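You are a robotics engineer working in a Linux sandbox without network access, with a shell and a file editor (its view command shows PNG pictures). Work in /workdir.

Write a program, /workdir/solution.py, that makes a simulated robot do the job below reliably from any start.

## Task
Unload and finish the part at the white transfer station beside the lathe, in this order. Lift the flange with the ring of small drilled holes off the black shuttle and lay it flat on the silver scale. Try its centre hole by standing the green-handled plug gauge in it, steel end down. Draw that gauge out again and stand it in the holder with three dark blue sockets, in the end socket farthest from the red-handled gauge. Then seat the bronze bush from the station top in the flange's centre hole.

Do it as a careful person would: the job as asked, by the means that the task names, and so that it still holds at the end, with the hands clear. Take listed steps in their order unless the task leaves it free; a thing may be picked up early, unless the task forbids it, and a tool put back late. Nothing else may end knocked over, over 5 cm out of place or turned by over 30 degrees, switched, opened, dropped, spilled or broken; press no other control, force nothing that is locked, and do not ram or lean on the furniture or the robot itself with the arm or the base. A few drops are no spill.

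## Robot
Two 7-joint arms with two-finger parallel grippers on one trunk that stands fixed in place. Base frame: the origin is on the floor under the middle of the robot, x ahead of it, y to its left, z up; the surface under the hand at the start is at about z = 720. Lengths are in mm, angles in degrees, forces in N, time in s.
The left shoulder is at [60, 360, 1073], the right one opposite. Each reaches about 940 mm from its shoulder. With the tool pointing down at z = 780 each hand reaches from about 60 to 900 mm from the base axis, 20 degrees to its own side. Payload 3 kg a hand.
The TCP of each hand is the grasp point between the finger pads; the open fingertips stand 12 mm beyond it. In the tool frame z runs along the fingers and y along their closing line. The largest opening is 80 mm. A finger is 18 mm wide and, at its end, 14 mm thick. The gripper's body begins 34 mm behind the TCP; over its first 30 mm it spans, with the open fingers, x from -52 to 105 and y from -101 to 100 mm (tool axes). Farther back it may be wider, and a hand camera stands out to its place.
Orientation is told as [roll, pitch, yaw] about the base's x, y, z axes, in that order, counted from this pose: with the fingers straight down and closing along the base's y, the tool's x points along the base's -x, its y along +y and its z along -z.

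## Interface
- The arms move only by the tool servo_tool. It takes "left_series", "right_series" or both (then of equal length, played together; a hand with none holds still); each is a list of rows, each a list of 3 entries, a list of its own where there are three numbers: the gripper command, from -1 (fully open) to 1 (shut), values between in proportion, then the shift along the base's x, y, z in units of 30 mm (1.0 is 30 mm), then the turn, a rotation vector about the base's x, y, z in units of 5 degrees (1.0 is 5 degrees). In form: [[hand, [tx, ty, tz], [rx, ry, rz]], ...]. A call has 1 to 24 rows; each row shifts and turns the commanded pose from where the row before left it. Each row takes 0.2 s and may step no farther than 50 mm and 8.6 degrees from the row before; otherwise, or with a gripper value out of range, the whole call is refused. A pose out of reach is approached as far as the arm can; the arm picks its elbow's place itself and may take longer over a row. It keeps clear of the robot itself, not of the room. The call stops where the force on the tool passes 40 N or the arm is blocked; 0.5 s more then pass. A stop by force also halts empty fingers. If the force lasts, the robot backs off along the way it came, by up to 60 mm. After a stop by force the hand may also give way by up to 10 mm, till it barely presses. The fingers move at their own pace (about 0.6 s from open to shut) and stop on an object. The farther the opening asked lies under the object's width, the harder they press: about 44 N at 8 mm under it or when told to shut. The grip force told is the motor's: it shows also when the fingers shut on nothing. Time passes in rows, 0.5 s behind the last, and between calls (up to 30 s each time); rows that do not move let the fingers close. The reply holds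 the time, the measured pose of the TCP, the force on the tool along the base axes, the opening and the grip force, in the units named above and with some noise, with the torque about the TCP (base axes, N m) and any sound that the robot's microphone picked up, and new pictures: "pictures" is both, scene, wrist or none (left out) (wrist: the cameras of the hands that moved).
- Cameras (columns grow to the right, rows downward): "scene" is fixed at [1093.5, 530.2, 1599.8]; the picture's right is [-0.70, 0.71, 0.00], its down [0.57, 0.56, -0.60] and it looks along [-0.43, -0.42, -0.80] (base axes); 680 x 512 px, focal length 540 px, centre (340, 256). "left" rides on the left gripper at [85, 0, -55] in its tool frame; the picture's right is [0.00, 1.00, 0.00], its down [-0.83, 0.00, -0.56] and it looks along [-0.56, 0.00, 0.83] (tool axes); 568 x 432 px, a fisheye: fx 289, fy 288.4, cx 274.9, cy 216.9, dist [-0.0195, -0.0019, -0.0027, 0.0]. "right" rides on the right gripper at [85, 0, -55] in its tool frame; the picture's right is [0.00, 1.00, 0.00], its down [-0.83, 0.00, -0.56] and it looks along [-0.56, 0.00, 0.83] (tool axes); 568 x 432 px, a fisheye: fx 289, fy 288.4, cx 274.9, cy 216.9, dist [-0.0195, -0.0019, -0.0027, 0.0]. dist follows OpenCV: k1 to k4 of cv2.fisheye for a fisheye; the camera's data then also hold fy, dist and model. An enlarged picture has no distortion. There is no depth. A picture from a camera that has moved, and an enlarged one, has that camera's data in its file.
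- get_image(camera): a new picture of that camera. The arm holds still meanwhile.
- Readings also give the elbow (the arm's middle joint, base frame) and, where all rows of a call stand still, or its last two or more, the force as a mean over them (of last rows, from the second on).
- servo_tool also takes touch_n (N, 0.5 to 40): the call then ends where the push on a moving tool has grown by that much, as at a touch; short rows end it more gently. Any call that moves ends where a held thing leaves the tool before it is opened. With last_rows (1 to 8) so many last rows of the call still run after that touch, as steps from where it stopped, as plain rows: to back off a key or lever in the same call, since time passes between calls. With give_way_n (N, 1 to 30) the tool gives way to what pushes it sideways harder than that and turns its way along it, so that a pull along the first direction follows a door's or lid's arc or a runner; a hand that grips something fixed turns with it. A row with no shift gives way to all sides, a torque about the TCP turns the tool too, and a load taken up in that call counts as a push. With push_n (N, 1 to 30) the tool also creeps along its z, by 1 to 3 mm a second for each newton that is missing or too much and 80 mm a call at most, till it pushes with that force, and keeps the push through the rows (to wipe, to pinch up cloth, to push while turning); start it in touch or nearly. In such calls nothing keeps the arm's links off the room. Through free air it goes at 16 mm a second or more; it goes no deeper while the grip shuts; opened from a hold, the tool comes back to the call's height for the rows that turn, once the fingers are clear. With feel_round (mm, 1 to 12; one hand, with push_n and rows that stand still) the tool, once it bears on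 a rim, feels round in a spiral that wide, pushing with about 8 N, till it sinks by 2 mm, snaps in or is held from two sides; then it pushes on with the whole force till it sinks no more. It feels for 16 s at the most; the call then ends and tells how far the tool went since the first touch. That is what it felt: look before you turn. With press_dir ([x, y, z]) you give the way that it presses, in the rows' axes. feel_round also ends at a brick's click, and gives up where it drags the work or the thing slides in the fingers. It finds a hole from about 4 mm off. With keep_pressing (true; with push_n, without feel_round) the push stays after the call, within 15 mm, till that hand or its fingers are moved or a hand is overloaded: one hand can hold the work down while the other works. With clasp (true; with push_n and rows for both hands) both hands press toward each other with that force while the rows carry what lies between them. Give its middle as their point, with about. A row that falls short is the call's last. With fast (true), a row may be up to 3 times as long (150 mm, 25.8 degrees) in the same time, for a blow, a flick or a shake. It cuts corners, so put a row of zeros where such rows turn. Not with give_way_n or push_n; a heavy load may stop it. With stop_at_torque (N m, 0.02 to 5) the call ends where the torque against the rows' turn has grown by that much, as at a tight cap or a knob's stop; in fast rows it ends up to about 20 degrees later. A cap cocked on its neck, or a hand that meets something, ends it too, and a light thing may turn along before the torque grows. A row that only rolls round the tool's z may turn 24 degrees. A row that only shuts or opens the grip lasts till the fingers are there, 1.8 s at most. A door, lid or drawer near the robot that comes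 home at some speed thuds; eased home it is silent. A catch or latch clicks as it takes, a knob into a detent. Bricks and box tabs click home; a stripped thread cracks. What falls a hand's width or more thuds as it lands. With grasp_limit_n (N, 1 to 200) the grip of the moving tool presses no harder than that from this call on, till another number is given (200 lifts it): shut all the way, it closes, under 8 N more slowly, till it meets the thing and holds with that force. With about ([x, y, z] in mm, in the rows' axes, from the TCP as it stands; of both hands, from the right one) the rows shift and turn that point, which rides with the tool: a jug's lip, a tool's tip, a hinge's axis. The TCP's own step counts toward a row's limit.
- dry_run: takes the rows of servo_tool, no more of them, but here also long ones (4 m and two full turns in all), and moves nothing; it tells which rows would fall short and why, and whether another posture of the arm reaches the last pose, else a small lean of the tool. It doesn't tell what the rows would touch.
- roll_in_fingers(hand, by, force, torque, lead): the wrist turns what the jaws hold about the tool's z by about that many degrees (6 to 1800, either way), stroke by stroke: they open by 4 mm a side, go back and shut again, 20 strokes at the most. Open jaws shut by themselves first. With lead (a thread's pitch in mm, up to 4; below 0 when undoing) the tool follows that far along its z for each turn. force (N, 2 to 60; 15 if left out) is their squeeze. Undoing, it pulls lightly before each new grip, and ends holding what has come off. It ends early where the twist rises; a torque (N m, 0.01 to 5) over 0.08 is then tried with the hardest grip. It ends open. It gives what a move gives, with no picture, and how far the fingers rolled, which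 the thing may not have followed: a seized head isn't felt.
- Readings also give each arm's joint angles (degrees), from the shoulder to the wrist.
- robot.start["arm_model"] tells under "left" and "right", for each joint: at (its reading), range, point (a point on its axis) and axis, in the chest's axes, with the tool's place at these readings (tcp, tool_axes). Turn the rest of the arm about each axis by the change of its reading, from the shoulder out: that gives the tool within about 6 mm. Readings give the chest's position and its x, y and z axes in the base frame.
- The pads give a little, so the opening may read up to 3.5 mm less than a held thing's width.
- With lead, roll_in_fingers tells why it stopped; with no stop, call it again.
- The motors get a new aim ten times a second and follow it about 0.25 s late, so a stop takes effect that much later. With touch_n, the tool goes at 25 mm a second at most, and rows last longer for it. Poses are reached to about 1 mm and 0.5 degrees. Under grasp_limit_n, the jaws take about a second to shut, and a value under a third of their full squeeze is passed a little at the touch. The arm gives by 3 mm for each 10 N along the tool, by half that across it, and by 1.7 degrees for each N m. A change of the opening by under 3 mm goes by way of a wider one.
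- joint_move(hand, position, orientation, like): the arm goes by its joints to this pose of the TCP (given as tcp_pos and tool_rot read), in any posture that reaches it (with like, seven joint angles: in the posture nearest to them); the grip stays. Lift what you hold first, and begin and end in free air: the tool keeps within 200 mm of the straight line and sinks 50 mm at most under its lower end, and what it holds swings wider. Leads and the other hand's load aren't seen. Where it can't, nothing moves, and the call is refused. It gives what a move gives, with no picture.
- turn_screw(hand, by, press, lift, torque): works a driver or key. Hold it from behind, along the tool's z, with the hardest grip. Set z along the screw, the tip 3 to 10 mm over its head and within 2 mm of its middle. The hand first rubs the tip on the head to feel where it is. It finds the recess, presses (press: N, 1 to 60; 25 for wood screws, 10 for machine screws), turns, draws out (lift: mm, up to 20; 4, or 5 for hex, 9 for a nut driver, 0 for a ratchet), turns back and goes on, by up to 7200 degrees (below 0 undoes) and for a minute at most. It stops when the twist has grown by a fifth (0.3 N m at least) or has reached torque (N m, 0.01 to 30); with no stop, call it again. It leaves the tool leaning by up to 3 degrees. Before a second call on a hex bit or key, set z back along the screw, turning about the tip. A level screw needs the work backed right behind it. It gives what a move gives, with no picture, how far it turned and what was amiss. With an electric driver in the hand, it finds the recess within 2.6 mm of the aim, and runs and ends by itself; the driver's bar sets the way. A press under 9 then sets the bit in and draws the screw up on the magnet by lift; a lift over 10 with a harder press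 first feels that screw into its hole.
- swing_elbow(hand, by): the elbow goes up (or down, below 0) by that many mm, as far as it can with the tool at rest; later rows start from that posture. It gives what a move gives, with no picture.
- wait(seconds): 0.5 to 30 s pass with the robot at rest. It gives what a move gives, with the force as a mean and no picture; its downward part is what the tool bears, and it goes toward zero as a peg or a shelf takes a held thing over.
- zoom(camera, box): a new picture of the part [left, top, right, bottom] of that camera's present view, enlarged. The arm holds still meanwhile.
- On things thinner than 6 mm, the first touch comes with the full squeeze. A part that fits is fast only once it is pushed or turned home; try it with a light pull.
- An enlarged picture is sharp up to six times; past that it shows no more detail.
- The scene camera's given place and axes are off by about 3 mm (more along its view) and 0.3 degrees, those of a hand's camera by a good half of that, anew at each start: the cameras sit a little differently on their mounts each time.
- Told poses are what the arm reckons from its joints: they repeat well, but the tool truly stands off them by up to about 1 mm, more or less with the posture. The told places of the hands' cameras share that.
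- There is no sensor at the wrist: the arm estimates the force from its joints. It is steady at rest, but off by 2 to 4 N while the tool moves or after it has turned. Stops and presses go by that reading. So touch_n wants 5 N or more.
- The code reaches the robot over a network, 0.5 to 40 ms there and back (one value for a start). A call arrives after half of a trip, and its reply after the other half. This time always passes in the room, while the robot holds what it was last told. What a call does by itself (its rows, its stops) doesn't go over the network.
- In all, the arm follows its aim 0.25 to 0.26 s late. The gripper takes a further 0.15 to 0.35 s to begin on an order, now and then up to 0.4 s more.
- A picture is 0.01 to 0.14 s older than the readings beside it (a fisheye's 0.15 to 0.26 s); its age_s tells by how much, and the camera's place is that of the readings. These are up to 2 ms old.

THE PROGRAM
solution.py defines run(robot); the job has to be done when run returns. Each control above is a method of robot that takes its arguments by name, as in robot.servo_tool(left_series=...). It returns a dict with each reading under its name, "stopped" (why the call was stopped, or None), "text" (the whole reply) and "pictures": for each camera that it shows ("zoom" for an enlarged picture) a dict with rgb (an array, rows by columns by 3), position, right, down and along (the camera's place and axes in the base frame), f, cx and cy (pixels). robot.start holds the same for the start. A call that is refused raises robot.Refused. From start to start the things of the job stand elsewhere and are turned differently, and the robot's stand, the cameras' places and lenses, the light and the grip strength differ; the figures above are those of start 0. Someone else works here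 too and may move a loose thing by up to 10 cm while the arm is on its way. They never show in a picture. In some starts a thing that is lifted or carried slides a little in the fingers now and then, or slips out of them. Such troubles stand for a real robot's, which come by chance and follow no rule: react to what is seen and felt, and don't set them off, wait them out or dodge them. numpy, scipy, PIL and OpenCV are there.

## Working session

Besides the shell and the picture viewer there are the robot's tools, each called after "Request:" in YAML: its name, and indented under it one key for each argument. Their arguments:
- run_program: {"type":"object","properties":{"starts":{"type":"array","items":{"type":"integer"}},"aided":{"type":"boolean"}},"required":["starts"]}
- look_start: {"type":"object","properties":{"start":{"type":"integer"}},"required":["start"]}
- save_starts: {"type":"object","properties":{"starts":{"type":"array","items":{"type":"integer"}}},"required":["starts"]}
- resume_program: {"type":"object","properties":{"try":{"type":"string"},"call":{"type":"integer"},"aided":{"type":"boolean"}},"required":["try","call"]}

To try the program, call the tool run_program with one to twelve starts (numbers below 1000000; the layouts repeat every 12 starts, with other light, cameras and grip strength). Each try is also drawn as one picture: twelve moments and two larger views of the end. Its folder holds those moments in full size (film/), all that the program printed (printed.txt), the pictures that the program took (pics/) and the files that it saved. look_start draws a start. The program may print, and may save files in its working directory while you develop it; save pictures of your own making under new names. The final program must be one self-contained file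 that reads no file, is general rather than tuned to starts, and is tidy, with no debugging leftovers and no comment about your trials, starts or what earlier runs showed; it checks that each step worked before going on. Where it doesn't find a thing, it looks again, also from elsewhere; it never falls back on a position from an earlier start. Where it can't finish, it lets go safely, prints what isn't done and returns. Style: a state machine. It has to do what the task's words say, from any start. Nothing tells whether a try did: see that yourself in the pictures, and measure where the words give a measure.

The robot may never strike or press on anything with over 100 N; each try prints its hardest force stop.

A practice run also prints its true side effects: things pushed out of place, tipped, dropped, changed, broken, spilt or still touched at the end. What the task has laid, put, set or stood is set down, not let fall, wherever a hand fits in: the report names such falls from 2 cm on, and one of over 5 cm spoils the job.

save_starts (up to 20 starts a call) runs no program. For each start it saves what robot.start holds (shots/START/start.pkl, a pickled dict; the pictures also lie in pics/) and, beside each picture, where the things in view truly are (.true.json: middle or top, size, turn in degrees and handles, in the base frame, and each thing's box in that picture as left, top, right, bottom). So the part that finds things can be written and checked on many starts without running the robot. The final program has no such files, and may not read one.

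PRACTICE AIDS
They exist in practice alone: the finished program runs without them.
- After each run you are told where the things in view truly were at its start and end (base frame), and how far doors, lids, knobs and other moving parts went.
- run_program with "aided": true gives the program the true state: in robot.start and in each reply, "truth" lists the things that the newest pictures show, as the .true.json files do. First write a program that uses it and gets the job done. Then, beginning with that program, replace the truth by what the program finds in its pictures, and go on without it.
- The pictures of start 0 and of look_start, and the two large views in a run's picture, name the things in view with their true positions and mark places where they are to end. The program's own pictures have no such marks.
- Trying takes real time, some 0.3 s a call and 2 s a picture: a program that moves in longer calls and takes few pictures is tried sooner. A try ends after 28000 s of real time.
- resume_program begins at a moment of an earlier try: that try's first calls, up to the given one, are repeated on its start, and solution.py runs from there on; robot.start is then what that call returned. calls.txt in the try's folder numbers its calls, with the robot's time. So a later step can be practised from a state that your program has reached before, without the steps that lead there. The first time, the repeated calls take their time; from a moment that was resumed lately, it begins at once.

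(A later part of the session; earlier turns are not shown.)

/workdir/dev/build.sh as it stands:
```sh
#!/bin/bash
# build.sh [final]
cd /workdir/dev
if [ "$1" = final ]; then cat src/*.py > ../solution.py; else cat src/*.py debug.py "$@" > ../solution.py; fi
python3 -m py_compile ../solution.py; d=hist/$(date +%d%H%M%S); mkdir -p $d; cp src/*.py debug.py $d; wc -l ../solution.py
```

```bash
cd /workdir; bash dev/build.sh; cat dev/debug.py; cat dev/brief.sh
```

```text
2281 ../solution.py


# ================= development wrapper
import pickle, time, functools, traceback, builtins, base64, zlib, re
np.set_printoptions(precision=1,suppress=True,linewidth=200,legacy='1.25')
NAMES={FLANGE:'drilled flange',SCALE:'parts scale',HOLDER:'gauge holder',RED_GAUGE:'red plug gauge',GAUGE:'green plug gauge',BUSH:'bronze bush'}
HALF={FLANGE:16,SCALE:9,HOLDER:16.5,RED_GAUGE:57.5,GAUGE:57.5,BUSH:14}
DBG=[]; RESUME=None; EXPERIMENT=None
def dbg(*a): DBG.append(' '.join(str(x) for x in a))
def print(*a): dbg(*a)
def say(*a): dbg(*a); builtins.print(*a)
class Spy:
    def __init__(s,r,start=None):
        s.r=r; s.start=start or r.start; s.Refused=r.Refused; s.T={}; s.n=0; s.clock=0; s.fresh=set(); s.eat(r.start)
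    def eat(s,rep):
        if rep.get('truth'): s.fresh=set()
        for t in rep.get('truth') or []:
            o=s.T.get(t['name']); s.fresh.add(t['name']); t['held']=t['name']==NAMES.get(JOB and JOB.held)
            if o and 'centre' in t and np.abs(np.subtract(t['centre'],o['centre'])).max()>2.5 and not t['held'] and 'tare' not in t['name']:
                dbg('      TRUTH','put' if o.get('held') else 'moved',t['name'],o['centre'],'->',t['centre'],'tilt',t.get('tilt'))
            s.T[t['name']]=t
    def __getattr__(s,k):
        f=getattr(s.r,k)
        def g(**kw):
            rep=f(**kw); s.n+=1; s.eat(rep); s.clock=rep.get('clock',s.clock); s.last=rep
            LOG.append(('call',s.n,k,kw,{a:b for a,b in rep.items() if a not in('pictures','truth')}))
            for p in (rep.get('pictures') or {}).values(): p['call']=s.n
            if k=='servo_tool':
                h='left' if 'left_series' in kw else 'right'; o=' '.join('%s=%s'%(a,b) for a,b in kw.items() if 'series' not in a and a!='press_dir' and b!=200)
                snd=[l for l in rep['text'].split('\n') if 'sound' in l or 'heard' in l or 'first touch' in l or 'leant' in l]
                if rep['stopped'] or o or snd: dbg('      #%d'%s.n,h,o,np.array(rep[h+'_tcp_pos']+rep[h+'_tool_rot']),'F',np.array(rep[h+'_contact_force']),'w',rep[h+'_width'],(rep['stopped'] or '')[:130],snd or '')
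            return rep
        return g
JOB=None; LOG=[]
def versus(name,place):
    t=JOB.robot.T.get(NAMES[name]); c=carry_points(place,UP[None]*HALF[name])[0]
    return '%s %s tilt %.1f'%(name,c,slant(axis_of(place)))+(' err %s true tilt %s%s'%(c-t['centre'],t['tilt'],'' if NAMES[name] in JOB.robot.fresh else ' (old)') if t else '')
def wrapm(cls,name,after=None,before=None):
    f=getattr(cls,name,None)
    if not f: return
    @functools.wraps(f)
    def g(self,*a,**k):
        b=before(self,*a,**k) if before else None
        t=time.process_time(); r=f(self,*a,**k)
        if after: after(self,r,b,time.process_time()-t,*a,**k)
        return r
    setattr(cls,name,g)
def freeze(x,j):
    if isinstance(x,Arm): return ('@arm',j.arms.index(x))
    if isinstance(x,tuple) and hasattr(x,'_fields'): return ('@nt',type(x).__name__,{k:freeze(v,j) for k,v in x._asdict().items()})
    if isinstance(x,Counter): return ('@counter',[(freeze(k,j),v) for k,v in x.items()])
    if isinstance(x,list): return [freeze(v,j) for v in x]
    if isinstance(x,dict): return {k:freeze(v,j) for k,v in x.items()}
    return None if isinstance(x,View) or callable(x) else copy.deepcopy(x)
def thaw(x,j):
    if isinstance(x,tuple) and x and isinstance(x[0],str):
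        if x[0]=='@arm': return j.arms[x[1]]
        if x[0]=='@nt':
            if x[1]=='Step': return next(s for s in STEPS if (s.thing,s.support)==(x[2]['thing'],x[2]['support']))
            c=globals()[x[1]]; return c(*[thaw(x[2].get(k),j) for k in c._fields])
        if x[0]=='@counter': return Counter({thaw(k,j):v for k,v in x[1]})
    if isinstance(x,list): return [thaw(v,j) for v in x]
    if isinstance(x,dict): return {k:thaw(v,j) for k,v in x.items()}
    return x
def parts(j): return [j,j.bench,*j.arms,j.scene,*j.eyes.values()]
def snapshot(j):
    return [{k:freeze(v,j) for k,v in o.__dict__.items() if k not in('robot','arms','eyes','scene','bench','first','balls','column')} for o in parts(j)]
def restore(robot,snap):
    c=Camera.__init__
    def init(s,robot,name,arm=None): s.robot=robot
    Camera.__init__=init; j=Job(robot); Camera.__init__=c
    for o,d in zip(parts(j),snap): o.__dict__.update({k:thaw(v,j) for k,v in d.items()})
    return j
def state_hook(nm):
    def b(self):
        dbg('== #%d t=%.0f cpu=%.0f %s [%s -> %s] %s at %s'%(self.robot.n,self.robot.clock,time.process_time(),nm,self.step.thing,self.step.support,self.arm.name,self.arm.pose),'w',self.arm.width)
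        LOG.append(('state',self.robot.n,nm,snapshot(self),dict(self.robot.T)))
    return b
for nm in 'survey locate approach grip lift carry align lower enter swing_up check_scale release press_home verify recover finish give_up shift_grip'.split(): wrapm(Job,nm,before=state_hook(nm))
def _rev(self,r,b,t,view,names):
    ch=[n for n in self.places if n not in b[0] or self.places[n] is not b[0][n]]
    for n in ch:
        t_=JOB.robot.T.get(NAMES[n]); e=np.linalg.norm(carry_points(self.places[n],UP[None]*HALF[n])[0]-t_['centre']) if t_ else 0
        if n not in b[0] or n in b[1] or np.linalg.norm(origin_of(self.places[n])-origin_of(b[0][n]))>5 or e>5: dbg('    review #%s: %s g%.1f'%(view.call,versus(n,self.places[n]),self.grains[n]))
    if self.missing-b[1]: dbg('    review #%s: now missing'%view.call,self.missing-b[1])
    if t>6: dbg('    review took %.1f'%t)
wrapm(Bench,'review',_rev,lambda self,*a:(dict(self.places),set(self.missing)))
TR=[]
wrapm(Bench,'track',lambda self,r,b,t,*a,**k:TR.append(round(float(r.score),2)))
wrapm(Job,'check_scale',lambda *a:dbg('    scale ok',TR),lambda *a:TR.clear())
wrapm(Cell,'inspect',lambda self,r,b,t,n,*a:dbg('    inspect #%d'%self.robot.n,versus(n,r),TR[:6]),lambda *a:TR.clear())
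wrapm(Cell,'measure_hold',lambda self,r,b,t,*a:dbg('    hold #%d'%self.robot.n,pose_of(self.hold),versus(self.held,self.held_place()),TR[:6]),lambda *a:TR.clear())
wrapm(Options,'best_way',lambda self,r,b,t,p,*a:dbg('    way',*((r.arm.name,'hold',pose_of(r.hold)[[1,2,4]],'pick',np.rint(r.pick).astype(int).tolist(),'put',np.rint(r.put).astype(int).tolist(),r.support,r.side) if r.cost<1e9 else ()),'cost %.0f of %d (%.1fs)'%(r.cost,len(p),t)))
wrapm(Planner,'route',lambda self,r,b,t,*a:dbg('    route',self.build.name,r and ' '.join(str(np.rint(c).astype(int).tolist()) for c in r[1:]),'room %.0f'%min(self.room(self.line(a,b)).min() for a,b in zip(r,r[1:])) if r else '','(%.1fs)'%t))
def _view(self,r,b,t,picture,blockers=()):
    r.call=picture.get('call',0)
    if JOB: LOG.append(('view',r.call,self.name,{**{k:v for k,v in picture.items() if k!='rgb'},'png':cv2.imencode('.png',picture['rgb'])[1]},snapshot(JOB),{k:JOB.robot.T[k] for k in JOB.robot.fresh}))
wrapm(Camera,'view',_view)
def run(robot):
    global JOB
    try:
        if RESUME:
            st,n,nm,snap,T=pickle.loads(zlib.decompress(base64.b64decode(RESUME)))
            spy=Spy(robot,st); spy.n=n; spy.T=T; JOB=restore(spy,snap); JOB.survey=getattr(JOB,nm)
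        else: JOB=Job(Spy(robot))
        if EXPERIMENT: EXPERIMENT(JOB)
        else: JOB.run()
    except Exception: say(traceback.format_exc())
    finally:
        open('dbg.txt','w').write('\n'.join(DBG)+'\n')
        pickle.dump(({k:v for k,v in JOB.robot.start.items() if k!='pictures'},LOG),open('log.pkl','wb'))
        builtins.print('cpu %.0f'%time.process_time(),dict(Counter(re.sub('^[^:]*: ','',l)[:60] for l in DBG if l.startswith('Setback'))),[l[:40] for l in DBG if l.startswith(('Not done','The '))],'LEANT'*any('leant' in l for l in DBG))
#!/bin/bash
bash show.sh "$@" | grep -v "^ way\|^== .*\(approach\|release\|align\|lower\|recover\|carry\|enter\|verify\|check_scale\)" | sed 's/ \[[01]\.[0-9]*\(, [01]\.[0-9]*\)*, \([01]\.[0-9]*\)\]$/ \2/; s/ cpu=[0-9]*//; s/STOP the held thing left.*one/OUT/; s/touch_n=//' | cut -c1-${W:-140}
```

Request:
run_program:
  starts: [156,157,158,159,160,161,162,163,164,165,166,167]

```text
start 156: the program ran to its end; ended at 420 s after 267 calls; force stops 0; side effects: none; picture: runs/061_start156/film.png
truly, at the start (base frame, mm): drilled flange middle [806.0, 382.0, 798.0], turned -45.0 degrees; parts scale middle [904.0, 144.0, 729.0], turned -105.0 degrees; green plug gauge middle [605.0, -26.0, 777.0], turned 162.0 degrees; drilled flange bore top [809.0, 379.0, 783.0], turned 11.0 degrees; left gauge socket top [515.0, -51.0, 728.0], turned -45.0 degrees; bronze bush middle [744.0, -181.0, 734.0], turned 104.0 degrees; red plug gauge middle [597.0, -133.0, 785.0], turned -46.0 degrees; gauge holder middle [556.0, -92.0, 736.0], turned -45.0 degrees
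truly, at the end (base frame, mm): drilled flange middle [879.0, 154.0, 754.0], turned 80.0 degrees; parts scale middle [904.0, 144.0, 729.0], turned -105.0 degrees; green plug gauge middle [514.0, -52.0, 785.0], turned -24.0 degrees; drilled flange bore top [879.0, 154.0, 738.0], turned 135.0 degrees; left gauge socket top [515.0, -51.0, 728.0], turned -45.0 degrees; bronze bush middle [879.0, 154.0, 753.0], turned 40.0 degrees; shuttle middle [806.0, 382.0, 757.0], slid to 0.0 (shut 0.0, open 340.0)
truly, parts that move: shuttle slides from 0 (shut) to 340 (open) mm: 0 at the start, 0 to 0 on the way, 0 at the end; parts scale tare button slides from 0 (shut) to 2 (open) mm: -0 at the start, -0 to -0 on the way, -0 at the end; shuttle valve turns from -40 (shut) to 40 (open) degrees: -40 at the start, -40 to -40 on the way, -40 at the end; station air cock turns from 0 (shut) to 90 (open) degrees: 90 at the start, 90 to 90 on the way, 90 at the end
cpu 51 {} ['The job is done.']

start 157: the program ran to its end; ended at 411 s after 283 calls; force stops 0; side effects: none; picture: runs/061_start157/film.png
truly, at the start (base frame, mm): drilled flange middle [840.0, 149.0, 798.0], turned -90.0 degrees; parts scale middle [783.0, -131.0, 729.0], turned -16.0 degrees; green plug gauge middle [324.0, 179.0, 777.0], turned 142.0 degrees; drilled flange bore top [840.0, 145.0, 783.0], turned -34.0 degrees; left gauge socket top [360.0, 95.0, 728.0], turned -90.0 degrees; bronze bush middle [437.0, -7.0, 734.0], turned 111.0 degrees; socket middle [340.0, 318.0, 734.0], turned -90.0 degrees; red plug gauge middle [360.0, -22.0, 785.0], turned -90.0 degrees; parts scale tare button middle [813.0, -229.0, 739.0], slid to -0.0 (shut 0.0, open 2.0); gauge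 holder middle [360.0, 37.0, 736.0], turned -90.0 degrees
truly, at the end (base frame, mm): drilled flange middle [775.0, -135.0, 754.0], turned -122.0 degrees; parts scale middle [783.0, -131.0, 729.0], turned -16.0 degrees; green plug gauge middle [360.0, 95.0, 785.0], turned -140.0 degrees; drilled flange bore top [775.0, -135.0, 738.0], turned -67.0 degrees; left gauge socket top [360.0, 95.0, 728.0], turned -90.0 degrees; bronze bush middle [775.0, -135.0, 753.0], turned 21.0 degrees
truly, parts that move: parts scale tare button slides from 0 (shut) to 2 (open) mm: -0 at the start, -0 to -0 on the way, -0 at the end; shuttle slides from 0 (shut) to 340 (open) mm: 0 at the start, 0 to 0 on the way, 0 at the end; shuttle valve turns from -40 (shut) to 40 (open) degrees: -40 at the start, -40 to -40 on the way, -40 at the end; station air cock turns from 0 (shut) to 90 (open) degrees: 90 at the start, 90 to 90 on the way, 90 at the end
cpu 58 {} ['The job is done.']

start 158: the program ran to its end; ended at 423 s after 275 calls; force stops 0; side effects: none; picture: runs/061_start158/film.png
truly, at the start (base frame, mm): drilled flange middle [840.0, 49.0, 798.0], turned -90.0 degrees; parts scale middle [797.0, -194.0, 729.0], turned -5.0 degrees; green plug gauge middle [381.0, 72.0, 777.0], turned -24.0 degrees; drilled flange bore top [840.0, 45.0, 783.0], turned -34.0 degrees; left gauge socket top [360.0, -25.0, 728.0], turned -90.0 degrees; bronze bush middle [435.0, -110.0, 734.0], turned 123.0 degrees; parts scale tare button middle [845.0, -284.0, 739.0], slid to -0.0 (shut 0.0, open 2.0); red plug gauge middle [360.0, -143.0, 785.0], turned -90.0 degrees; shuttle middle [840.0, 50.0, 757.0], slid to 0.0 (shut 0.0, open 340.0); socket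 middle [340.0, 198.0, 734.0], turned -90.0 degrees; gauge holder middle [360.0, -83.0, 736.0], turned -90.0 degrees
truly, at the end (base frame, mm): drilled flange middle [788.0, -196.0, 754.0], turned -84.0 degrees; parts scale middle [797.0, -194.0, 729.0], turned -5.0 degrees; green plug gauge middle [359.0, -26.0, 785.0], turned 1.0 degrees; drilled flange bore top [788.0, -196.0, 738.0], turned -29.0 degrees; left gauge socket top [360.0, -25.0, 728.0], turned -90.0 degrees; bronze bush middle [788.0, -196.0, 753.0], turned 25.0 degrees
truly, parts that move: parts scale tare button slides from 0 (shut) to 2 (open) mm: -0 at the start, -0 to -0 on the way, -0 at the end; shuttle slides from 0 (shut) to 340 (open) mm: 0 at the start, 0 to 0.3 on the way, 0.3 at the end; shuttle valve turns from -40 (shut) to 40 (open) degrees: -40 at the start, -40 to -40 on the way, -40 at the end; station air cock turns from 0 (shut) to 90 (open) degrees: 90 at the start, 90 to 90 on the way, 90 at the end
cpu 58 {'a finger landed on the flange.': 2} ['The job is done.'] LEANT

start 159: the program ran to its end; ended at 859 s after 501 calls; force stops 0; side effects: none; picture: runs/061_start159/film.png
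truly, at the start (base frame, mm): drilled flange middle [771.0, 346.0, 798.0], turned -45.0 degrees; parts scale middle [875.0, 97.0, 729.0], turned 8.0 degrees; green plug gauge middle [356.0, 23.0, 777.0], turned 120.0 degrees; drilled flange bore top [774.0, 343.0, 783.0], turned 11.0 degrees; left gauge socket top [480.0, -86.0, 728.0], turned -45.0 degrees; bronze bush middle [733.0, -176.0, 734.0], turned -73.0 degrees; red plug gauge middle [562.0, -168.0, 785.0], turned -46.0 degrees; gauge holder middle [521.0, -127.0, 736.0], turned -45.0 degrees; socket middle [310.0, 56.0, 734.0], turned -45.0 degrees; shuttle middle [770.0, 347.0, 757.0], slid to 0.0 (shut 0.0, open 340.0)
truly, at the end (base frame, mm): drilled flange middle [863.0, 102.0, 754.0], turned 74.0 degrees; parts scale middle [875.0, 97.0, 729.0], turned 8.0 degrees; green plug gauge middle [480.0, -85.0, 785.0], turned -35.0 degrees; drilled flange bore top [863.0, 102.0, 738.0], turned 129.0 degrees; left gauge socket top [480.0, -86.0, 728.0], turned -45.0 degrees; bronze bush middle [629.0, 14.0, 736.0], turned 139.0 degrees; shuttle middle [770.0, 347.0, 757.0], slid to 0.0 (shut 0.0, open 340.0)
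truly, parts that move: shuttle slides from 0 (shut) to 340 (open) mm: 0 at the start, 0 to 0 on the way, 0 at the end; parts scale tare button slides from 0 (shut) to 2 (open) mm: -0 at the start, -0 to -0 on the way, -0 at the end; shuttle valve turns from -40 (shut) to 40 (open) degrees: -40 at the start, -40 to -40 on the way, -40 at the end; station air cock turns from 0 (shut) to 90 (open) degrees: 90 at the start, 90 to 90 on the way, 90 at the end
cpu 197 {'the green gauge is not in the fingers.': 1, 'the green gauge or something near it is not where it was see': 1, 'the arm did not get through (stopped in row 21 (right hand):': 1, 'the bush is not in the fingers.': 4, 'the bush or something near it is not where it was seen.': 1, 'the arm did not get through (stopped in row 10 (left hand): ': 1, 'the arm did not get through (stopped in row 6 (left hand): t': 1, 'the right arm finds no free way.': 3} ['Not done: seat the bush in the flange.']

start 160: the program ran to its end; ended at 318 s after 226 calls; force stops 0; side effects: none; picture: runs/061_start160/film.png
truly, at the start (base frame, mm): drilled flange middle [790.0, -301.0, 798.0], turned -90.0 degrees; parts scale middle [628.0, -551.0, 729.0], turned 62.0 degrees; green plug gauge middle [335.0, -220.0, 777.0], turned 151.0 degrees; drilled flange bore top [790.0, -305.0, 783.0], turned -34.0 degrees; left gauge socket top [310.0, -364.0, 728.0], turned -90.0 degrees; bronze bush middle [444.0, -407.0, 734.0], turned 84.0 degrees; red plug gauge middle [310.0, -481.0, 785.0], turned -90.0 degrees; socket middle [290.0, -140.0, 734.0], turned -90.0 degrees; gauge holder middle [310.0, -422.0, 736.0], turned -90.0 degrees; parts scale tare button middle [730.0, -543.0, 739.0], slid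 to -0.0 (shut 0.0, open 2.0)
truly, at the end (base frame, mm): drilled flange middle [633.0, -550.0, 754.0], turned 91.0 degrees; parts scale middle [628.0, -551.0, 729.0], turned 62.0 degrees; green plug gauge middle [309.0, -364.0, 785.0], turned 140.0 degrees; drilled flange bore top [633.0, -550.0, 738.0], turned 146.0 degrees; left gauge socket top [310.0, -364.0, 728.0], turned -90.0 degrees; bronze bush middle [633.0, -550.0, 753.0], turned 84.0 degrees; parts scale tare button middle [730.0, -543.0, 739.0], slid to -0.0 (shut 0.0, open 2.0); red plug gauge middle [310.0, -481.0, 785.0], turned -90.0 degrees; gauge holder middle [310.0, -422.0, 736.0], turned -90.0 degrees
truly, parts that move: parts scale tare button slides from 0 (shut) to 2 (open) mm: -0 at the start, -0 to -0 on the way, -0 at the end; shuttle slides from 0 (shut) to 340 (open) mm: 0 at the start, 0 to 0 on the way, 0 at the end; station air cock turns from 0 (shut) to 90 (open) degrees: 90 at the start, 90 to 90 on the way, 90 at the end; shuttle valve turns from -40 (shut) to 40 (open) degrees: -40 at the start, -40 to -40 on the way, -40 at the end
cpu 35 {} ['The job is done.']

start 161: the program ran to its end; ended at 422 s after 296 calls; force stops 0; side effects: none; picture: runs/061_start161/film.png
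truly, at the start (base frame, mm): drilled flange middle [790.0, -301.0, 798.0], turned -90.0 degrees; parts scale middle [790.0, -547.0, 729.0], turned -121.0 degrees; green plug gauge middle [375.0, -416.0, 777.0], turned -3.0 degrees; drilled flange bore top [790.0, -305.0, 783.0], turned -34.0 degrees; left gauge socket top [310.0, -375.0, 728.0], turned -90.0 degrees; bronze bush middle [303.0, -649.0, 734.0], turned 18.0 degrees; socket middle [290.0, -152.0, 734.0], turned -90.0 degrees; red plug gauge middle [310.0, -492.0, 785.0], turned -90.0 degrees; gauge holder middle [310.0, -433.0, 736.0], turned -90.0 degrees; parts scale tare button middle [688.0, -549.0, 739.0], slid to -0.0 (shut 0.0, open 2.0)
truly, at the end (base frame, mm): drilled flange middle [715.0, -511.0, 754.0], turned -9.0 degrees; parts scale middle [711.0, -517.0, 729.0], turned -119.0 degrees; green plug gauge middle [309.0, -376.0, 785.0], turned 20.0 degrees; drilled flange bore top [715.0, -511.0, 738.0], turned 46.0 degrees; left gauge socket top [310.0, -375.0, 728.0], turned -90.0 degrees; bronze bush middle [715.0, -511.0, 753.0], turned 15.0 degrees; parts scale tare button middle [609.0, -524.0, 739.0], slid to -0.0 (shut 0.0, open 2.0); red plug gauge middle [310.0, -492.0, 785.0], turned -90.0 degrees; gauge holder middle [310.0, -433.0, 736.0], turned -90.0 degrees
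truly, parts that move: parts scale tare button slides from 0 (shut) to 2 (open) mm: -0 at the start, -0 to -0 on the way, -0 at the end; shuttle slides from 0 (shut) to 340 (open) mm: 0 at the start, 0 to 0 on the way, 0 at the end; shuttle valve turns from -40 (shut) to 40 (open) degrees: -40 at the start, -40 to -40 on the way, -40 at the end; station air cock turns from 0 (shut) to 90 (open) degrees: 90 at the start, 90 to 90 on the way, 90 at the end
cpu 70 {'the scale is not where it was seen.': 2, 'the green gauge is not in the fingers.': 1} ['The job is done.']

start 162: the program ran to its end; ended at 378 s after 256 calls; force stops 0; side effects: none; picture: runs/061_start162/film.png
truly, at the start (base frame, mm): drilled flange middle [771.0, 346.0, 798.0], turned -45.0 degrees; parts scale middle [882.0, 168.0, 729.0], turned 126.0 degrees; green plug gauge middle [407.0, 36.0, 777.0], turned -46.0 degrees; drilled flange bore top [774.0, 343.0, 783.0], turned 11.0 degrees; left gauge socket top [457.0, -18.0, 728.0], turned -45.0 degrees; bronze bush middle [658.0, -46.0, 734.0], turned 33.0 degrees; red plug gauge middle [540.0, -101.0, 785.0], turned -45.0 degrees; gauge holder middle [498.0, -59.0, 736.0], turned -45.0 degrees; shuttle middle [770.0, 347.0, 757.0], slid to 0.0 (shut 0.0, open 340.0); socket middle [285.0, 125.0, 734.0], turned -45.0 degrees
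truly, at the end (base frame, mm): drilled flange middle [884.0, 165.0, 754.0], turned 83.0 degrees; parts scale middle [882.0, 168.0, 729.0], turned 126.0 degrees; green plug gauge middle [457.0, -18.0, 785.0], turned -137.0 degrees; drilled flange bore top [884.0, 165.0, 738.0], turned 138.0 degrees; left gauge socket top [457.0, -18.0, 728.0], turned -45.0 degrees; bronze bush middle [884.0, 165.0, 753.0], turned 135.0 degrees; shuttle middle [770.0, 347.0, 757.0], slid to 0.0 (shut 0.0, open 340.0)
truly, parts that move: shuttle slides from 0 (shut) to 340 (open) mm: 0 at the start, 0 to 0 on the way, 0 at the end; parts scale tare button slides from 0 (shut) to 2 (open) mm: -0 at the start, -0 to -0 on the way, -0 at the end; jog handwheel turns from 0 (shut) to 360 (open) degrees: 0 at the start, 0 to 0 on the way, 0 at the end; shuttle valve turns from -40 (shut) to 40 (open) degrees: -40 at the start, -40 to -40 on the way, -40 at the end; station air cock turns from 0 (shut) to 90 (open) degrees: 90 at the start, 90 to 90 on the way, 90 at the end
cpu 41 {} ['The job is done.']

start 163: the program ran to its end; ended at 319 s after 218 calls; force stops 0; side effects: none; picture: runs/061_start163/film.png
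truly, at the start (base frame, mm): drilled flange middle [771.0, 346.0, 798.0], turned -45.0 degrees; parts scale middle [928.0, 151.0, 729.0], turned 129.0 degrees; green plug gauge middle [324.0, 58.0, 777.0], turned -6.0 degrees; drilled flange bore top [774.0, 343.0, 783.0], turned 11.0 degrees; left gauge socket top [468.0, -29.0, 728.0], turned -45.0 degrees; bronze bush middle [395.0, 19.0, 734.0], turned -76.0 degrees; red plug gauge middle [550.0, -112.0, 785.0], turned -45.0 degrees; gauge holder middle [509.0, -70.0, 736.0], turned -45.0 degrees; socket middle [296.0, 115.0, 734.0], turned -45.0 degrees
truly, at the end (base frame, mm): drilled flange middle [876.0, 155.0, 754.0], turned 85.0 degrees; parts scale middle [928.0, 151.0, 729.0], turned 129.0 degrees; green plug gauge middle [467.0, -29.0, 785.0], turned -135.0 degrees; drilled flange bore top [876.0, 155.0, 738.0], turned 140.0 degrees; left gauge socket top [468.0, -29.0, 728.0], turned -45.0 degrees; bronze bush middle [876.0, 155.0, 753.0], turned -132.0 degrees; shuttle middle [771.0, 347.0, 757.0], slid to 0.0 (shut 0.0, open 340.0)
truly, parts that move: shuttle slides from 0 (shut) to 340 (open) mm: 0 at the start, 0 to 0 on the way, 0 at the end; parts scale tare button slides from 0 (shut) to 2 (open) mm: -0 at the start, -0 to -0 on the way, -0 at the end; jog handwheel turns from 0 (shut) to 360 (open) degrees: 0 at the start, 0 to 0 on the way, 0 at the end; lathe emergency stop slides from 0 (shut) to 7 (open) mm: 0 at the start, 0 to 0 on the way, 0 at the end; station air cock turns from 0 (shut) to 90 (open) degrees: 90 at the start, 90 to 90 on the way, 90 at the end; shuttle valve turns from -40 (shut) to 40 (open) degrees: -40 at the start, -40 to -40 on the way, -40 at the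 end
cpu 40 {} ['The job is done.']

start 164: the program ran to its end; ended at 398 s after 275 calls; force stops 0; side effects: none; picture: runs/061_start164/film.png
truly, at the start (base frame, mm): drilled flange middle [840.0, 149.0, 798.0], turned -90.0 degrees; parts scale middle [756.0, -110.0, 729.0], turned 156.0 degrees; green plug gauge middle [357.0, 176.0, 777.0], turned 44.0 degrees; drilled flange bore top [840.0, 145.0, 783.0], turned -34.0 degrees; left gauge socket top [360.0, 106.0, 728.0], turned -90.0 degrees; bronze bush middle [390.0, -195.0, 734.0], turned 70.0 degrees; socket middle [340.0, 329.0, 734.0], turned -90.0 degrees; parts scale tare button middle [741.0, -9.0, 739.0], slid to -0.0 (shut 0.0, open 2.0); gauge holder middle [360.0, 48.0, 736.0], turned -90.0 degrees; red plug gauge middle [360.0, -12.0, 785.0], turned -90.0 degrees
truly, at the end (base frame, mm): drilled flange middle [749.0, -115.0, 754.0], turned -131.0 degrees; parts scale middle [756.0, -110.0, 729.0], turned 156.0 degrees; green plug gauge middle [360.0, 105.0, 785.0], turned 90.0 degrees; drilled flange bore top [749.0, -115.0, 738.0], turned -76.0 degrees; left gauge socket top [360.0, 106.0, 728.0], turned -90.0 degrees; bronze bush middle [749.0, -115.0, 753.0], turned 78.0 degrees
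truly, parts that move: parts scale tare button slides from 0 (shut) to 2 (open) mm: -0 at the start, -0 to -0 on the way, -0 at the end; shuttle slides from 0 (shut) to 340 (open) mm: 0 at the start, 0 to 0 on the way, 0 at the end; shuttle valve turns from -40 (shut) to 40 (open) degrees: -40 at the start, -40 to -40 on the way, -40 at the end; station air cock turns from 0 (shut) to 90 (open) degrees: 90 at the start, 90 to 90 on the way, 90 at the end
cpu 62 {'the scale is not where it was seen.': 1, 'the flange is not in the fingers.': 1, 'the bush has slid, or its resting place has moved.': 1} ['The job is done.']

start 165: the program ran to its end; ended at 653 s after 346 calls; force stops 0; side effects: none; picture: runs/061_start165/film.png
truly, at the start (base frame, mm): drilled flange middle [771.0, 346.0, 798.0], turned -45.0 degrees; parts scale middle [810.0, 101.0, 729.0], turned 109.0 degrees; green plug gauge middle [356.0, 101.0, 777.0], turned 7.0 degrees; drilled flange bore top [774.0, 343.0, 783.0], turned 11.0 degrees; left gauge socket top [468.0, -29.0, 728.0], turned -45.0 degrees; bronze bush middle [603.0, -47.0, 734.0], turned -150.0 degrees; red plug gauge middle [551.0, -112.0, 785.0], turned -45.0 degrees; gauge holder middle [509.0, -70.0, 736.0], turned -45.0 degrees; socket middle [296.0, 115.0, 734.0], turned -45.0 degrees; shuttle middle [770.0, 347.0, 757.0], slid to 0.0 (shut 0.0, open 340.0)
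truly, at the end (base frame, mm): drilled flange middle [815.0, 99.0, 754.0], turned 14.0 degrees; parts scale middle [810.0, 101.0, 729.0], turned 109.0 degrees; green plug gauge middle [468.0, -28.0, 785.0], turned -94.0 degrees; drilled flange bore top [815.0, 99.0, 738.0], turned 69.0 degrees; left gauge socket top [468.0, -29.0, 728.0], turned -45.0 degrees; bronze bush middle [704.0, -34.0, 734.0], turned -107.0 degrees; shuttle middle [770.0, 347.0, 757.0], slid to 0.0 (shut 0.0, open 340.0)
truly, parts that move: shuttle slides from 0 (shut) to 340 (open) mm: 0 at the start, 0 to 0 on the way, 0 at the end; parts scale tare button slides from 0 (shut) to 2 (open) mm: -0 at the start, -0 to -0 on the way, -0 at the end; station air cock turns from 0 (shut) to 90 (open) degrees: 90 at the start, 90 to 90 on the way, 90 at the end; shuttle valve turns from -40 (shut) to 40 (open) degrees: -40 at the start, -40 to -40 on the way, -40 at the end
cpu 200 {'the bush is not in the fingers.': 2, 'the bush is not where it was seen.': 1, 'the bush or something near it is not where it was seen.': 2, 'no hand can take the bush there.': 1, 'the bush has slid, or its resting place has moved.': 1, 'the left arm finds no free way.': 7} ['Not done: seat the bush in the flange.']

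start 166: the program ran to its end; ended at 316 s after 212 calls; force stops 0; side effects: none; picture: runs/061_start166/film.png
truly, at the start (base frame, mm): drilled flange middle [840.0, 149.0, 798.0], turned -90.0 degrees; parts scale middle [716.0, -42.0, 729.0], turned 69.0 degrees; green plug gauge middle [350.0, 192.0, 777.0], turned 29.0 degrees; drilled flange bore top [840.0, 145.0, 783.0], turned -34.0 degrees; left gauge socket top [328.0, 50.0, 728.0], turned -90.0 degrees; bronze bush middle [599.0, -205.0, 734.0], turned 24.0 degrees; socket middle [308.0, 270.0, 734.0], turned -90.0 degrees
truly, at the end (base frame, mm): drilled flange middle [720.0, -42.0, 754.0], turned -142.0 degrees; parts scale middle [716.0, -42.0, 729.0], turned 69.0 degrees; green plug gauge middle [328.0, 49.0, 785.0], turned -30.0 degrees; drilled flange bore top [720.0, -42.0, 738.0], turned -87.0 degrees; left gauge socket top [328.0, 50.0, 728.0], turned -90.0 degrees; bronze bush middle [720.0, -42.0, 753.0], turned 2.0 degrees
truly, parts that move: shuttle slides from 0 (shut) to 340 (open) mm: 0 at the start, 0 to 0 on the way, 0 at the end; parts scale tare button slides from 0 (shut) to 2 (open) mm: -0 at the start, -0 to -0 on the way, -0 at the end; station air cock turns from 0 (shut) to 90 (open) degrees: 90 at the start, 90 to 90 on the way, 90 at the end; shuttle valve turns from -40 (shut) to 40 (open) degrees: -40 at the start, -40 to -40 on the way, -40 at the end
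cpu 46 {} ['The job is done.']

start 167: the program ran to its end; ended at 655 s after 411 calls; force stops 0; side effects: none; picture: runs/061_start167/film.png
truly, at the start (base frame, mm): drilled flange middle [840.0, 149.0, 798.0], turned -90.0 degrees; parts scale middle [798.0, -116.0, 729.0], turned -76.0 degrees; green plug gauge middle [357.0, 186.0, 777.0], turned -169.0 degrees; drilled flange bore top [840.0, 145.0, 783.0], turned -34.0 degrees; left gauge socket top [360.0, 111.0, 728.0], turned -90.0 degrees; bronze bush middle [437.0, -166.0, 734.0], turned -159.0 degrees; parts scale tare button middle [727.0, -190.0, 739.0], slid to -0.0 (shut 0.0, open 2.0); socket middle [340.0, 335.0, 734.0], turned -90.0 degrees; red plug gauge middle [360.0, -7.0, 785.0], turned -90.0 degrees; gauge holder middle [360.0, 53.0, 736.0], turned -90.0 degrees
truly, at the end (base frame, mm): drilled flange middle [792.0, -117.0, 754.0], turned -127.0 degrees; parts scale middle [798.0, -116.0, 729.0], turned -76.0 degrees; green plug gauge middle [360.0, 111.0, 785.0], turned 170.0 degrees; drilled flange bore top [792.0, -117.0, 738.0], turned -72.0 degrees; left gauge socket top [360.0, 111.0, 728.0], turned -90.0 degrees; bronze bush middle [792.0, -117.0, 753.0], turned -150.0 degrees
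truly, parts that move: parts scale tare button slides from 0 (shut) to 2 (open) mm: -0 at the start, -0 to -0 on the way, -0 at the end; shuttle slides from 0 (shut) to 340 (open) mm: 0 at the start, 0 to 0 on the way, 0 at the end; shuttle valve turns from -40 (shut) to 40 (open) degrees: -40 at the start, -40 to -40 on the way, -40 at the end; station air cock turns from 0 (shut) to 90 (open) degrees: 90 at the start, 90 to 90 on the way, 90 at the end
cpu 96 {'the green gauge is not in the fingers.': 3, 'the green gauge or something near it is not where it was see': 1} ['The job is done.']
```

```bash
cd /workdir/dev; cat show.sh; grep -n "^== .*\[bush" ../runs/061_start165/dbg.txt | head -1; W=190 bash show.sh 061_start165 | awk '/\[bush/{f=1} f' | head -120
```

```text
#!/bin/bash
# show.sh run from to
f=$(ls /workdir/runs/$1/dbg.txt /workdir/runs/$1/printed.txt 2>/dev/null | head -1)
sed -e 's/np.float64(\([0-9.]*\))/\1/g; s/stopped in row \([0-9]*\) ([a-z]* hand): /STOP /; s/the force on the tool changed by as much as was asked.*/touch/; s/; the commanded pos[e ]*//; s/Setback while going to [^:]*:/SETBACK/; s/  */ /g; s/green gauge/G/g; s/\[ /[/g; s/true tilt/tt/; s/the [a-z]* tool went since the first touch/went/' $f | grep -v "^ route" | awk -v a=${2:-0} -v b=${3:-9999} '{ if (match($0,/#[0-9]+/)) {n=substr($0,RSTART+1,RLENGTH-1)+0; if(n>0)c=n}; if (c>=a && c<=b) print }' | cut -c1-${W:-190}
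96:== #130 t=187 cpu=32 locate [bush -> flange] left at [467.6 -30.3 866.2   0.2  20.2 -94.4] w 43.5
== #130 t=187 cpu=32 locate [bush -> flange] left at [467.6 -30.3 866.2 0.2 20.2 -94.4] w 43.5
 way left hold [0. 17. -12.] pick [604, -49, 737, 0, -12, -85] put [809, 100, 756, 0, -12, -30] flange -1 cost 34 of 6 (0.2s)
 way left hold [0. 17. -12.] pick [604, -49, 737, 0, -12, -85] put [809, 100, 756, 0, -12, -30] flange -1 cost 34 of 6 (0.1s)
== #132 t=191 cpu=33 approach [bush -> flange] left at [604.1 -48.1 974.6 0.2 0. -84.7] w 43.5
 inspect #138 bush [603.9 -49.6 734. ] tilt 0.0 [0.82, 0.82, 0.82, 0.85, 0.82, 0.81]
== #138 t=199 cpu=34 grip [bush -> flange] left at [604.2 -48.4 782.1 0. -12. -84.9] w 51.5
 #141 left touch_n=10.0 [604.1 -49.1 736.7 0. -12. -84.9] F [0.5 -1.1 0.1] w 51.5 
 #142 left grasp_limit_n=8.0 [604. -49.1 736.7 0. -12. -84.9] F [0.6 -0.8 0. ] w 29.8 
== #142 t=208 cpu=34 lift [bush -> flange] left at [604. -49.1 736.7 0. -12. -84.9] w 29.8
 #143 left [604.3 -49.4 753.2 0.1 -12.1 -84.9] F [1.1 -1.1 -0.1] w 6.4 STOP the held thing left the toolis now the measured one 
SETBACK the bush is not in the fingers.
== #143 t=211 cpu=34 recover [bush -> flange] left at [604.3 -49.4 753.2 0.1 -12.1 -84.9] w 6.4
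== #144 t=213 cpu=34 locate [bush -> flange] left at [604.3 -49.4 753.1 0.1 -12.1 -84.9] w 51.8
 review #166: bush [603.2 -23.5 734. ] tilt 0.0 g1.1
 way left hold [0. 17. 10.] pick [603, -23, 737, 0, 10, -5] put [809, 100, 756, 0, 10, -190] flange -1 cost 31 of 12 (0.3s)
 way left hold [0. 17. 10.] pick [602, -24, 737, 0, 10, -5] put [809, 100, 756, 0, 10, -190] flange -1 cost 27 of 12 (0.3s)
== #177 t=263 cpu=39 approach [bush -> flange] left at [603.7 -23.2 975.5 -0.2 0.2 0.2] w 51.8
 inspect #183 bush [602.8 -23.8 734. ] tilt 0.0 [0.99]
== #183 t=271 cpu=40 grip [bush -> flange] left at [602.5 -23.8 782.7 -0.1 9.9 -4.5] w 51.8
 #187 left touch_n=10.0 [602.8 -24.4 736.6 -0.1 9.9 -4.6] F [-0.3 0. 0.1] w 51.8 
 #188 left grasp_limit_n=8.0 [602.9 -24.1 736.7 -0.1 9.9 -5. ] F [-0.4 -1.1 0.3] w 29.8 
== #188 t=280 cpu=40 lift [bush -> flange] left at [602.9 -24.1 736.7 -0.1 9.9 -5. ] w 29.8
 hold #192 [-0.8 0.3 17. -0. 10. -0. ] bush [603.5 -24. 749.2] tilt 0.1 [0.98, 0.98]
== #192 t=282 cpu=40 carry [bush -> flange] left at [602.7 -23.7 752.2 -0.1 9.9 -5. ] w 29.8
 way left hold [0.3 17. 10. ] pick [603, -24, 753, 0, 10, -5] put [810, 100, 756, 0, 10, -190] flange -1 cost 4 of 1 (0.0s)
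 hold #199 [4.6 -1.4 19.6 0. -0. 0. ] bush [680.4 38.8 793.6] tilt 0.3 [0.5, 0.45, 0.99]
 way left hold [-1.4 19.6 -0. ] pick [679, 34, 800, 0, 0, -92] put [805, 101, 759, 0, 0, -170] flange -1 cost 18 of 1 (0.0s)
== #201 t=301 cpu=44 shift_grip [bush -> flange] left at [804.2 100.5 799.3 0. 0. -170.1] w 29.8
 hold #204 [5.8 -2. 19.6 0. -0. 0. ] bush [810.3 99.5 793.8] tilt 0.0 [0.98, 0.98]
 inspect #204 flange [810.5 98.4 754. ] tilt 0.0 [0.94]
 #208 left touch_n=10.0 [778.2 94.9 783.7 0. 0.1 -170.1] F [-0.9 -0.1 5.2] w 29.8 
== #213 t=314 cpu=45 align [bush -> flange] left at [778. 95.3 798.3 0. 0. -169.8] w 35.5
 hold #216 [5.4 -1.7 28.2 0. 0. 0.2] bush [783.6 94.4 783.9] tilt 0.0 [0.98, 0.99]
 inspect #216 flange [810.6 98.7 754. ] tilt 0.0 [0.95]
 #218 left [805.1 99.3 801.6 0. 0. -169.8] F [-0.5 0.2 0. ] w 0.0 STOP the held thing left the toolis now the measured one 
SETBACK the bush is not in the fingers.
== #218 t=318 cpu=45 recover [bush -> flange] left at [805.1 99.3 801.6 0. 0. -169.8] w 0.0
== #220 t=324 cpu=45 locate [bush -> flange] left at [805.2 99.4 865.9 0. 0. -169.8] w 52.2
 review #234: bush [813.4 99.7 781.2] tilt 83.2 g1.5
 way left hold [0. 26.4 56.2] pick [810, 111, 786, 0, -27, -76] put [637, -16, 749, 0, 45, 80] None 0 cost 92 of 6 (0.9s)
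 way left hold [0. 26.4 56.5] pick [806, 106, 786, 0, -27, -68] put [637, -16, 749, 0, 45, 80] None 0 cost 90 of 6 (0.8s)
== #245 t=370 cpu=57 approach [bush -> flange] left at [762.3 50.1 974.8 0.1 0.3 45.2] w 52.2
 review #250: now missing {'bush'}
SETBACK the bush is not where it was seen.
== #251 t=381 cpu=59 recover [bush -> flange] left at [806.5 106. 830.7 0. -26.7 -68. ] w 52.2
== #252 t=384 cpu=59 locate [bush -> flange] left at [806.5 106. 830.6 0. -26.7 -68. ] w 52.2
 review #253: bush [821.2 102.8 781.2] tilt 83.2 g1.9
 way left hold [0. 26.4 82.1] pick [819, 91, 786, 0, 15, 92] put [633, 11, 741, 0, 13, -10] None 0 cost 322 of 5 (1.1s)
 review #255: now missing {'bush'}
 review #256: bush [825.1 101.6 781.2] tilt 83.1 g1.9
 way left hold [0. 26.4 82.1] pick [823, 90, 786, 0, 15, 95] put [633, 11, 741, 0, 13, -10] None 0 cost 326 of 5 (0.8s)
== #256 t=390 cpu=67 approach [bush -> flange] left at [794.4 166.6 974.2 0.1 0.2 -68. ] w 52.2
 review #259: now missing {'bush'}
 inspect #260 bush [821.9 109.7 762.7] tilt 85.0 [0.24, 0.17, 0.18, 0.25, 0.24, 0.29]
SETBACK the bush or something near it is not where it was seen.
== #260 t=403 cpu=69 recover [bush -> flange] left at [823.1 89.2 830.9 0.2 15.1 94.6] w 52.2
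== #262 t=409 cpu=69 locate [bush -> flange] left at [823.1 89.5 876.5 0.2 15.1 94.5] w 52.2
 way cost inf of 0 (0.0s)
 way cost inf of 0 (0.0s)
 way cost inf of 0 (0.0s)
 way cost inf of 0 (0.0s)
 way cost inf of 0 (0.0s)
 way cost inf of 0 (0.0s)
SETBACK no hand can take the bush there.
== #264 t=416 cpu=73 recover [bush -> flange] left at [763.2 69.9 975.5 0.3 0.4 34.5] w 52.2
== #265 t=420 cpu=74 locate [bush -> flange] left at [763.2 69.9 975.6 0.3 0.4 34.5] w 52.2
 review #266: flange [814.1 101.4 754. ] tilt 0.0 g2.0
 review #266: bush [821.2 105.5 752. ] tilt 0.0 g2.0
 way cost inf of 0 (0.0s)
 way cost inf of 0 (0.0s)
 way cost inf of 0 (0.0s)
 review #268: bush [815.2 97.6 774.2] tilt 58.5 g1.0
 way left hold [0. 29.9 73.5] pick [825, 101, 788, 0, 15, -162] put [637, -20, 756, 0, 52, 80] None 0 cost 119 of 5 (0.5s)
== #268 t=425 cpu=80 approach [bush -> flange] left at [764.1 65.6 976. 0.3 0.4 34.5] w 52.2
 inspect #272 bush [816.7 97.8 772.3] tilt 56.1 [0.94]
== #272 t=435 cpu=80 grip [bush -> flange] left at [825.2 100.2 833.5 0.3 15.2 -162.3] w 52.2
 #276 left touch_n=10.0 [825.9 99.7 786.1 -0.1 15.1 -165.1] F [-0.1 -0.1 -0.6] w 52.2 
 #277 left grasp_limit_n=8.0 [826.1 100.2 786.1 -0.2 15.2 -165.1] F [-0.2 2.5 -0.4] w 35.5 
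== #277 t=444 cpu=80 lift [bush -> flange] left at [826.1 100.2 786.1 -0.2 15.2 -165.1] w 35.5
 hold #281 [5.4 -2.1 28.4 8.8 71.3 8.4] bush [817.5 96.1 789.9] tilt 56.5 [0.68, 0.93]
== #281 t=446 cpu=80 carry [bush -> flange] left at [825.9 99.7 802.4 -0.2 15.1 -165. ] w 35.5
 way left hold [-2.1 28.4 71.3] pick [826, 100, 802, 0, 15, -165] put [639, -21, 754, 4, 49, 84] None 0 cost 99 of 1 (0.4s)
 hold #288 [5. 0.2 28.4 8.8 71.3 8.4] bush [684.8 120.5 816.2] tilt 45.8 [0.89, 0.9]
 way left hold [0.2 28.4 71.3] pick [679, 117, 829, 13, 26, 26] put [636, -21, 754, 4, 49, 84] None 0 cost 97 of 1 (0.7s)
== #289 t=464 cpu=83 align [bush -> flange] left at [636.5 -21.5 769.3 3.4 49.3 83.4] w 35.5
 hold #292 [5. -0.5 30.9 3.2 60.5 3.2] bush [635.5 -23. 751.8] tilt 11.2 [0.85, 0.88]
SETBACK the bush has slid, or its resting place has moved.
== #292 t=465 cpu=84 recover [bush -> flange] left at [636.5 -21.5 769.3 3.4 49.3 83.4] w 35.5
== #293 t=466 cpu=84 carry [bush -> flange] left at [636.3 -21.4 774.7 3.4 49.3 83.4] w 35.5
 way left hold [-0.5 30.9 60.5] pick [636, -21, 775, 4, 49, 84] put [638, -16, 754, 2, 49, 82] None 0 cost 63 of 1 (0.7s)
 hold #298 [5.5 -0.2 30.9 3.2 60.5 3.2] bush [637.1 -18.4 752.1] tilt 11.2 [0.95, 0.95]
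 way left hold [-0.2 30.9 60.5] pick [638, -16, 770, 2, 49, 82] put [638, -15, 754, 2, 49, 82] None 0 cost 63 of 1 (0.5s)
== #299 t=471 cpu=85 align [bush -> flange] left at [637.6 -16.3 769.7 1.9 49.3 82.3] w 35.5
 hold #302 [5.5 -0.3 30.9 3.2 60.5 3.2] bush [637. -18.4 752.1] tilt 11.2 [0.94, 0.94]
== #305 t=475 cpu=86 lower [bush -> flange] left at [637.9 -14.9 760.1 1.9 49.3 81.8] w 35.5
 #306 left touch_n=10 [638.7 -14.9 749.4 2.3 49.5 82.1] F [1.6 -0.2 4.5] w 35.5 
== #307 t=478 cpu=86 release [bush -> flange] left at [637.4 -14.6 749.4 2.4 49.4 82.2] w 35.5
 review #310: bush [636.4 -19. 734. ] tilt 0.0 g0.6
== #310 t=482 cpu=86 locate [bush -> flange] left at [637.5 -14.7 794.1 2.4 49.4 82.2] w 51.5
 way left hold [0. 17. 28.] pick [636, -19, 737, 0, 28, 95] put [815, 96, 756, 0, 28, 90] flange 1 cost 38 of 11 (0.2s)
 way left hold [0. 17. 28.] pick [636, -19, 737, 0, 28, 95] put [815, 96, 756, 0, 28, 90] flange 1 cost 38 of 11 (0.3s)
== #313 t=490 cpu=88 approach [bush -> flange] left at [636.8 -18.7 975.7 0.3 -0.2 52.5] w 51.5
 review #315: bush [703.2 -35.1 734. ] tilt 0.0 g0.6
 inspect #316 bush [703. -35.1 734. ] tilt 0.0 [0.99]
SETBACK the bush or something near it is not where it was seen.
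== #316 t=497 cpu=88 recover [bush -> flange] left at [636.2 -18.5 782.8 0. 27.7 95. ] w 51.5
== #318 t=501 cpu=89 locate [bush -> flange] left at [636.2 -18.2 822.5 0. 27.7 95. ] w 51.5
 way cost inf of 0 (0.0s)
 way left hold [1.2 29.5 -27. ] pick [700, -30, 750, 24, -27, -60] put [656, 43, 749, 24, -27, 19] None 0 cost 154 of 1 (0.6s)
 way cost inf of 0 (0.0s)
 way left hold [1.2 29.5 -27. ] pick [700, -30, 750, 24, -27, -60] put [656, 43, 749, 24, -27, 19] None 0 cost 153 of 1 (0.7s)
== #321 t=511 cpu=95 approach [bush -> flange] left at [702.8 -34.4 975.1 0.3 0. 65.1] w 51.5
SETBACK the left arm finds no free way.
== #321 t=511 cpu=106 recover [bush -> flange] left at [702.8 -34.4 975.1 0.3 0. 65.1] w 51.5
== #322 t=527 cpu=106 locate [bush -> flange] left at [702.7 -34.4 975.2 0.3 0. 65.1] w 51.5
 way cost inf of 0 (0.0s)
 way left hold [1.2 29.5 -27. ] pick [700, -30, 750, 24, -27, -60] put [656, 43, 749, 24, -27, 19] None 0 cost 153 of 1 (0.4s)
 way cost inf of 0 (0.0s)
 way left hold [1.2 29.5 -27. ] pick [700, -30, 750, 24, -27, -60] put [656, 43, 749, 24, -27, 19] None 0 cost 150 of 1 (0.4s)
== #324 t=532 cpu=111 approach [bush -> flange] left at [702.5 -34.1 975.2 0.3 -0.1 5.2] w 51.5
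```

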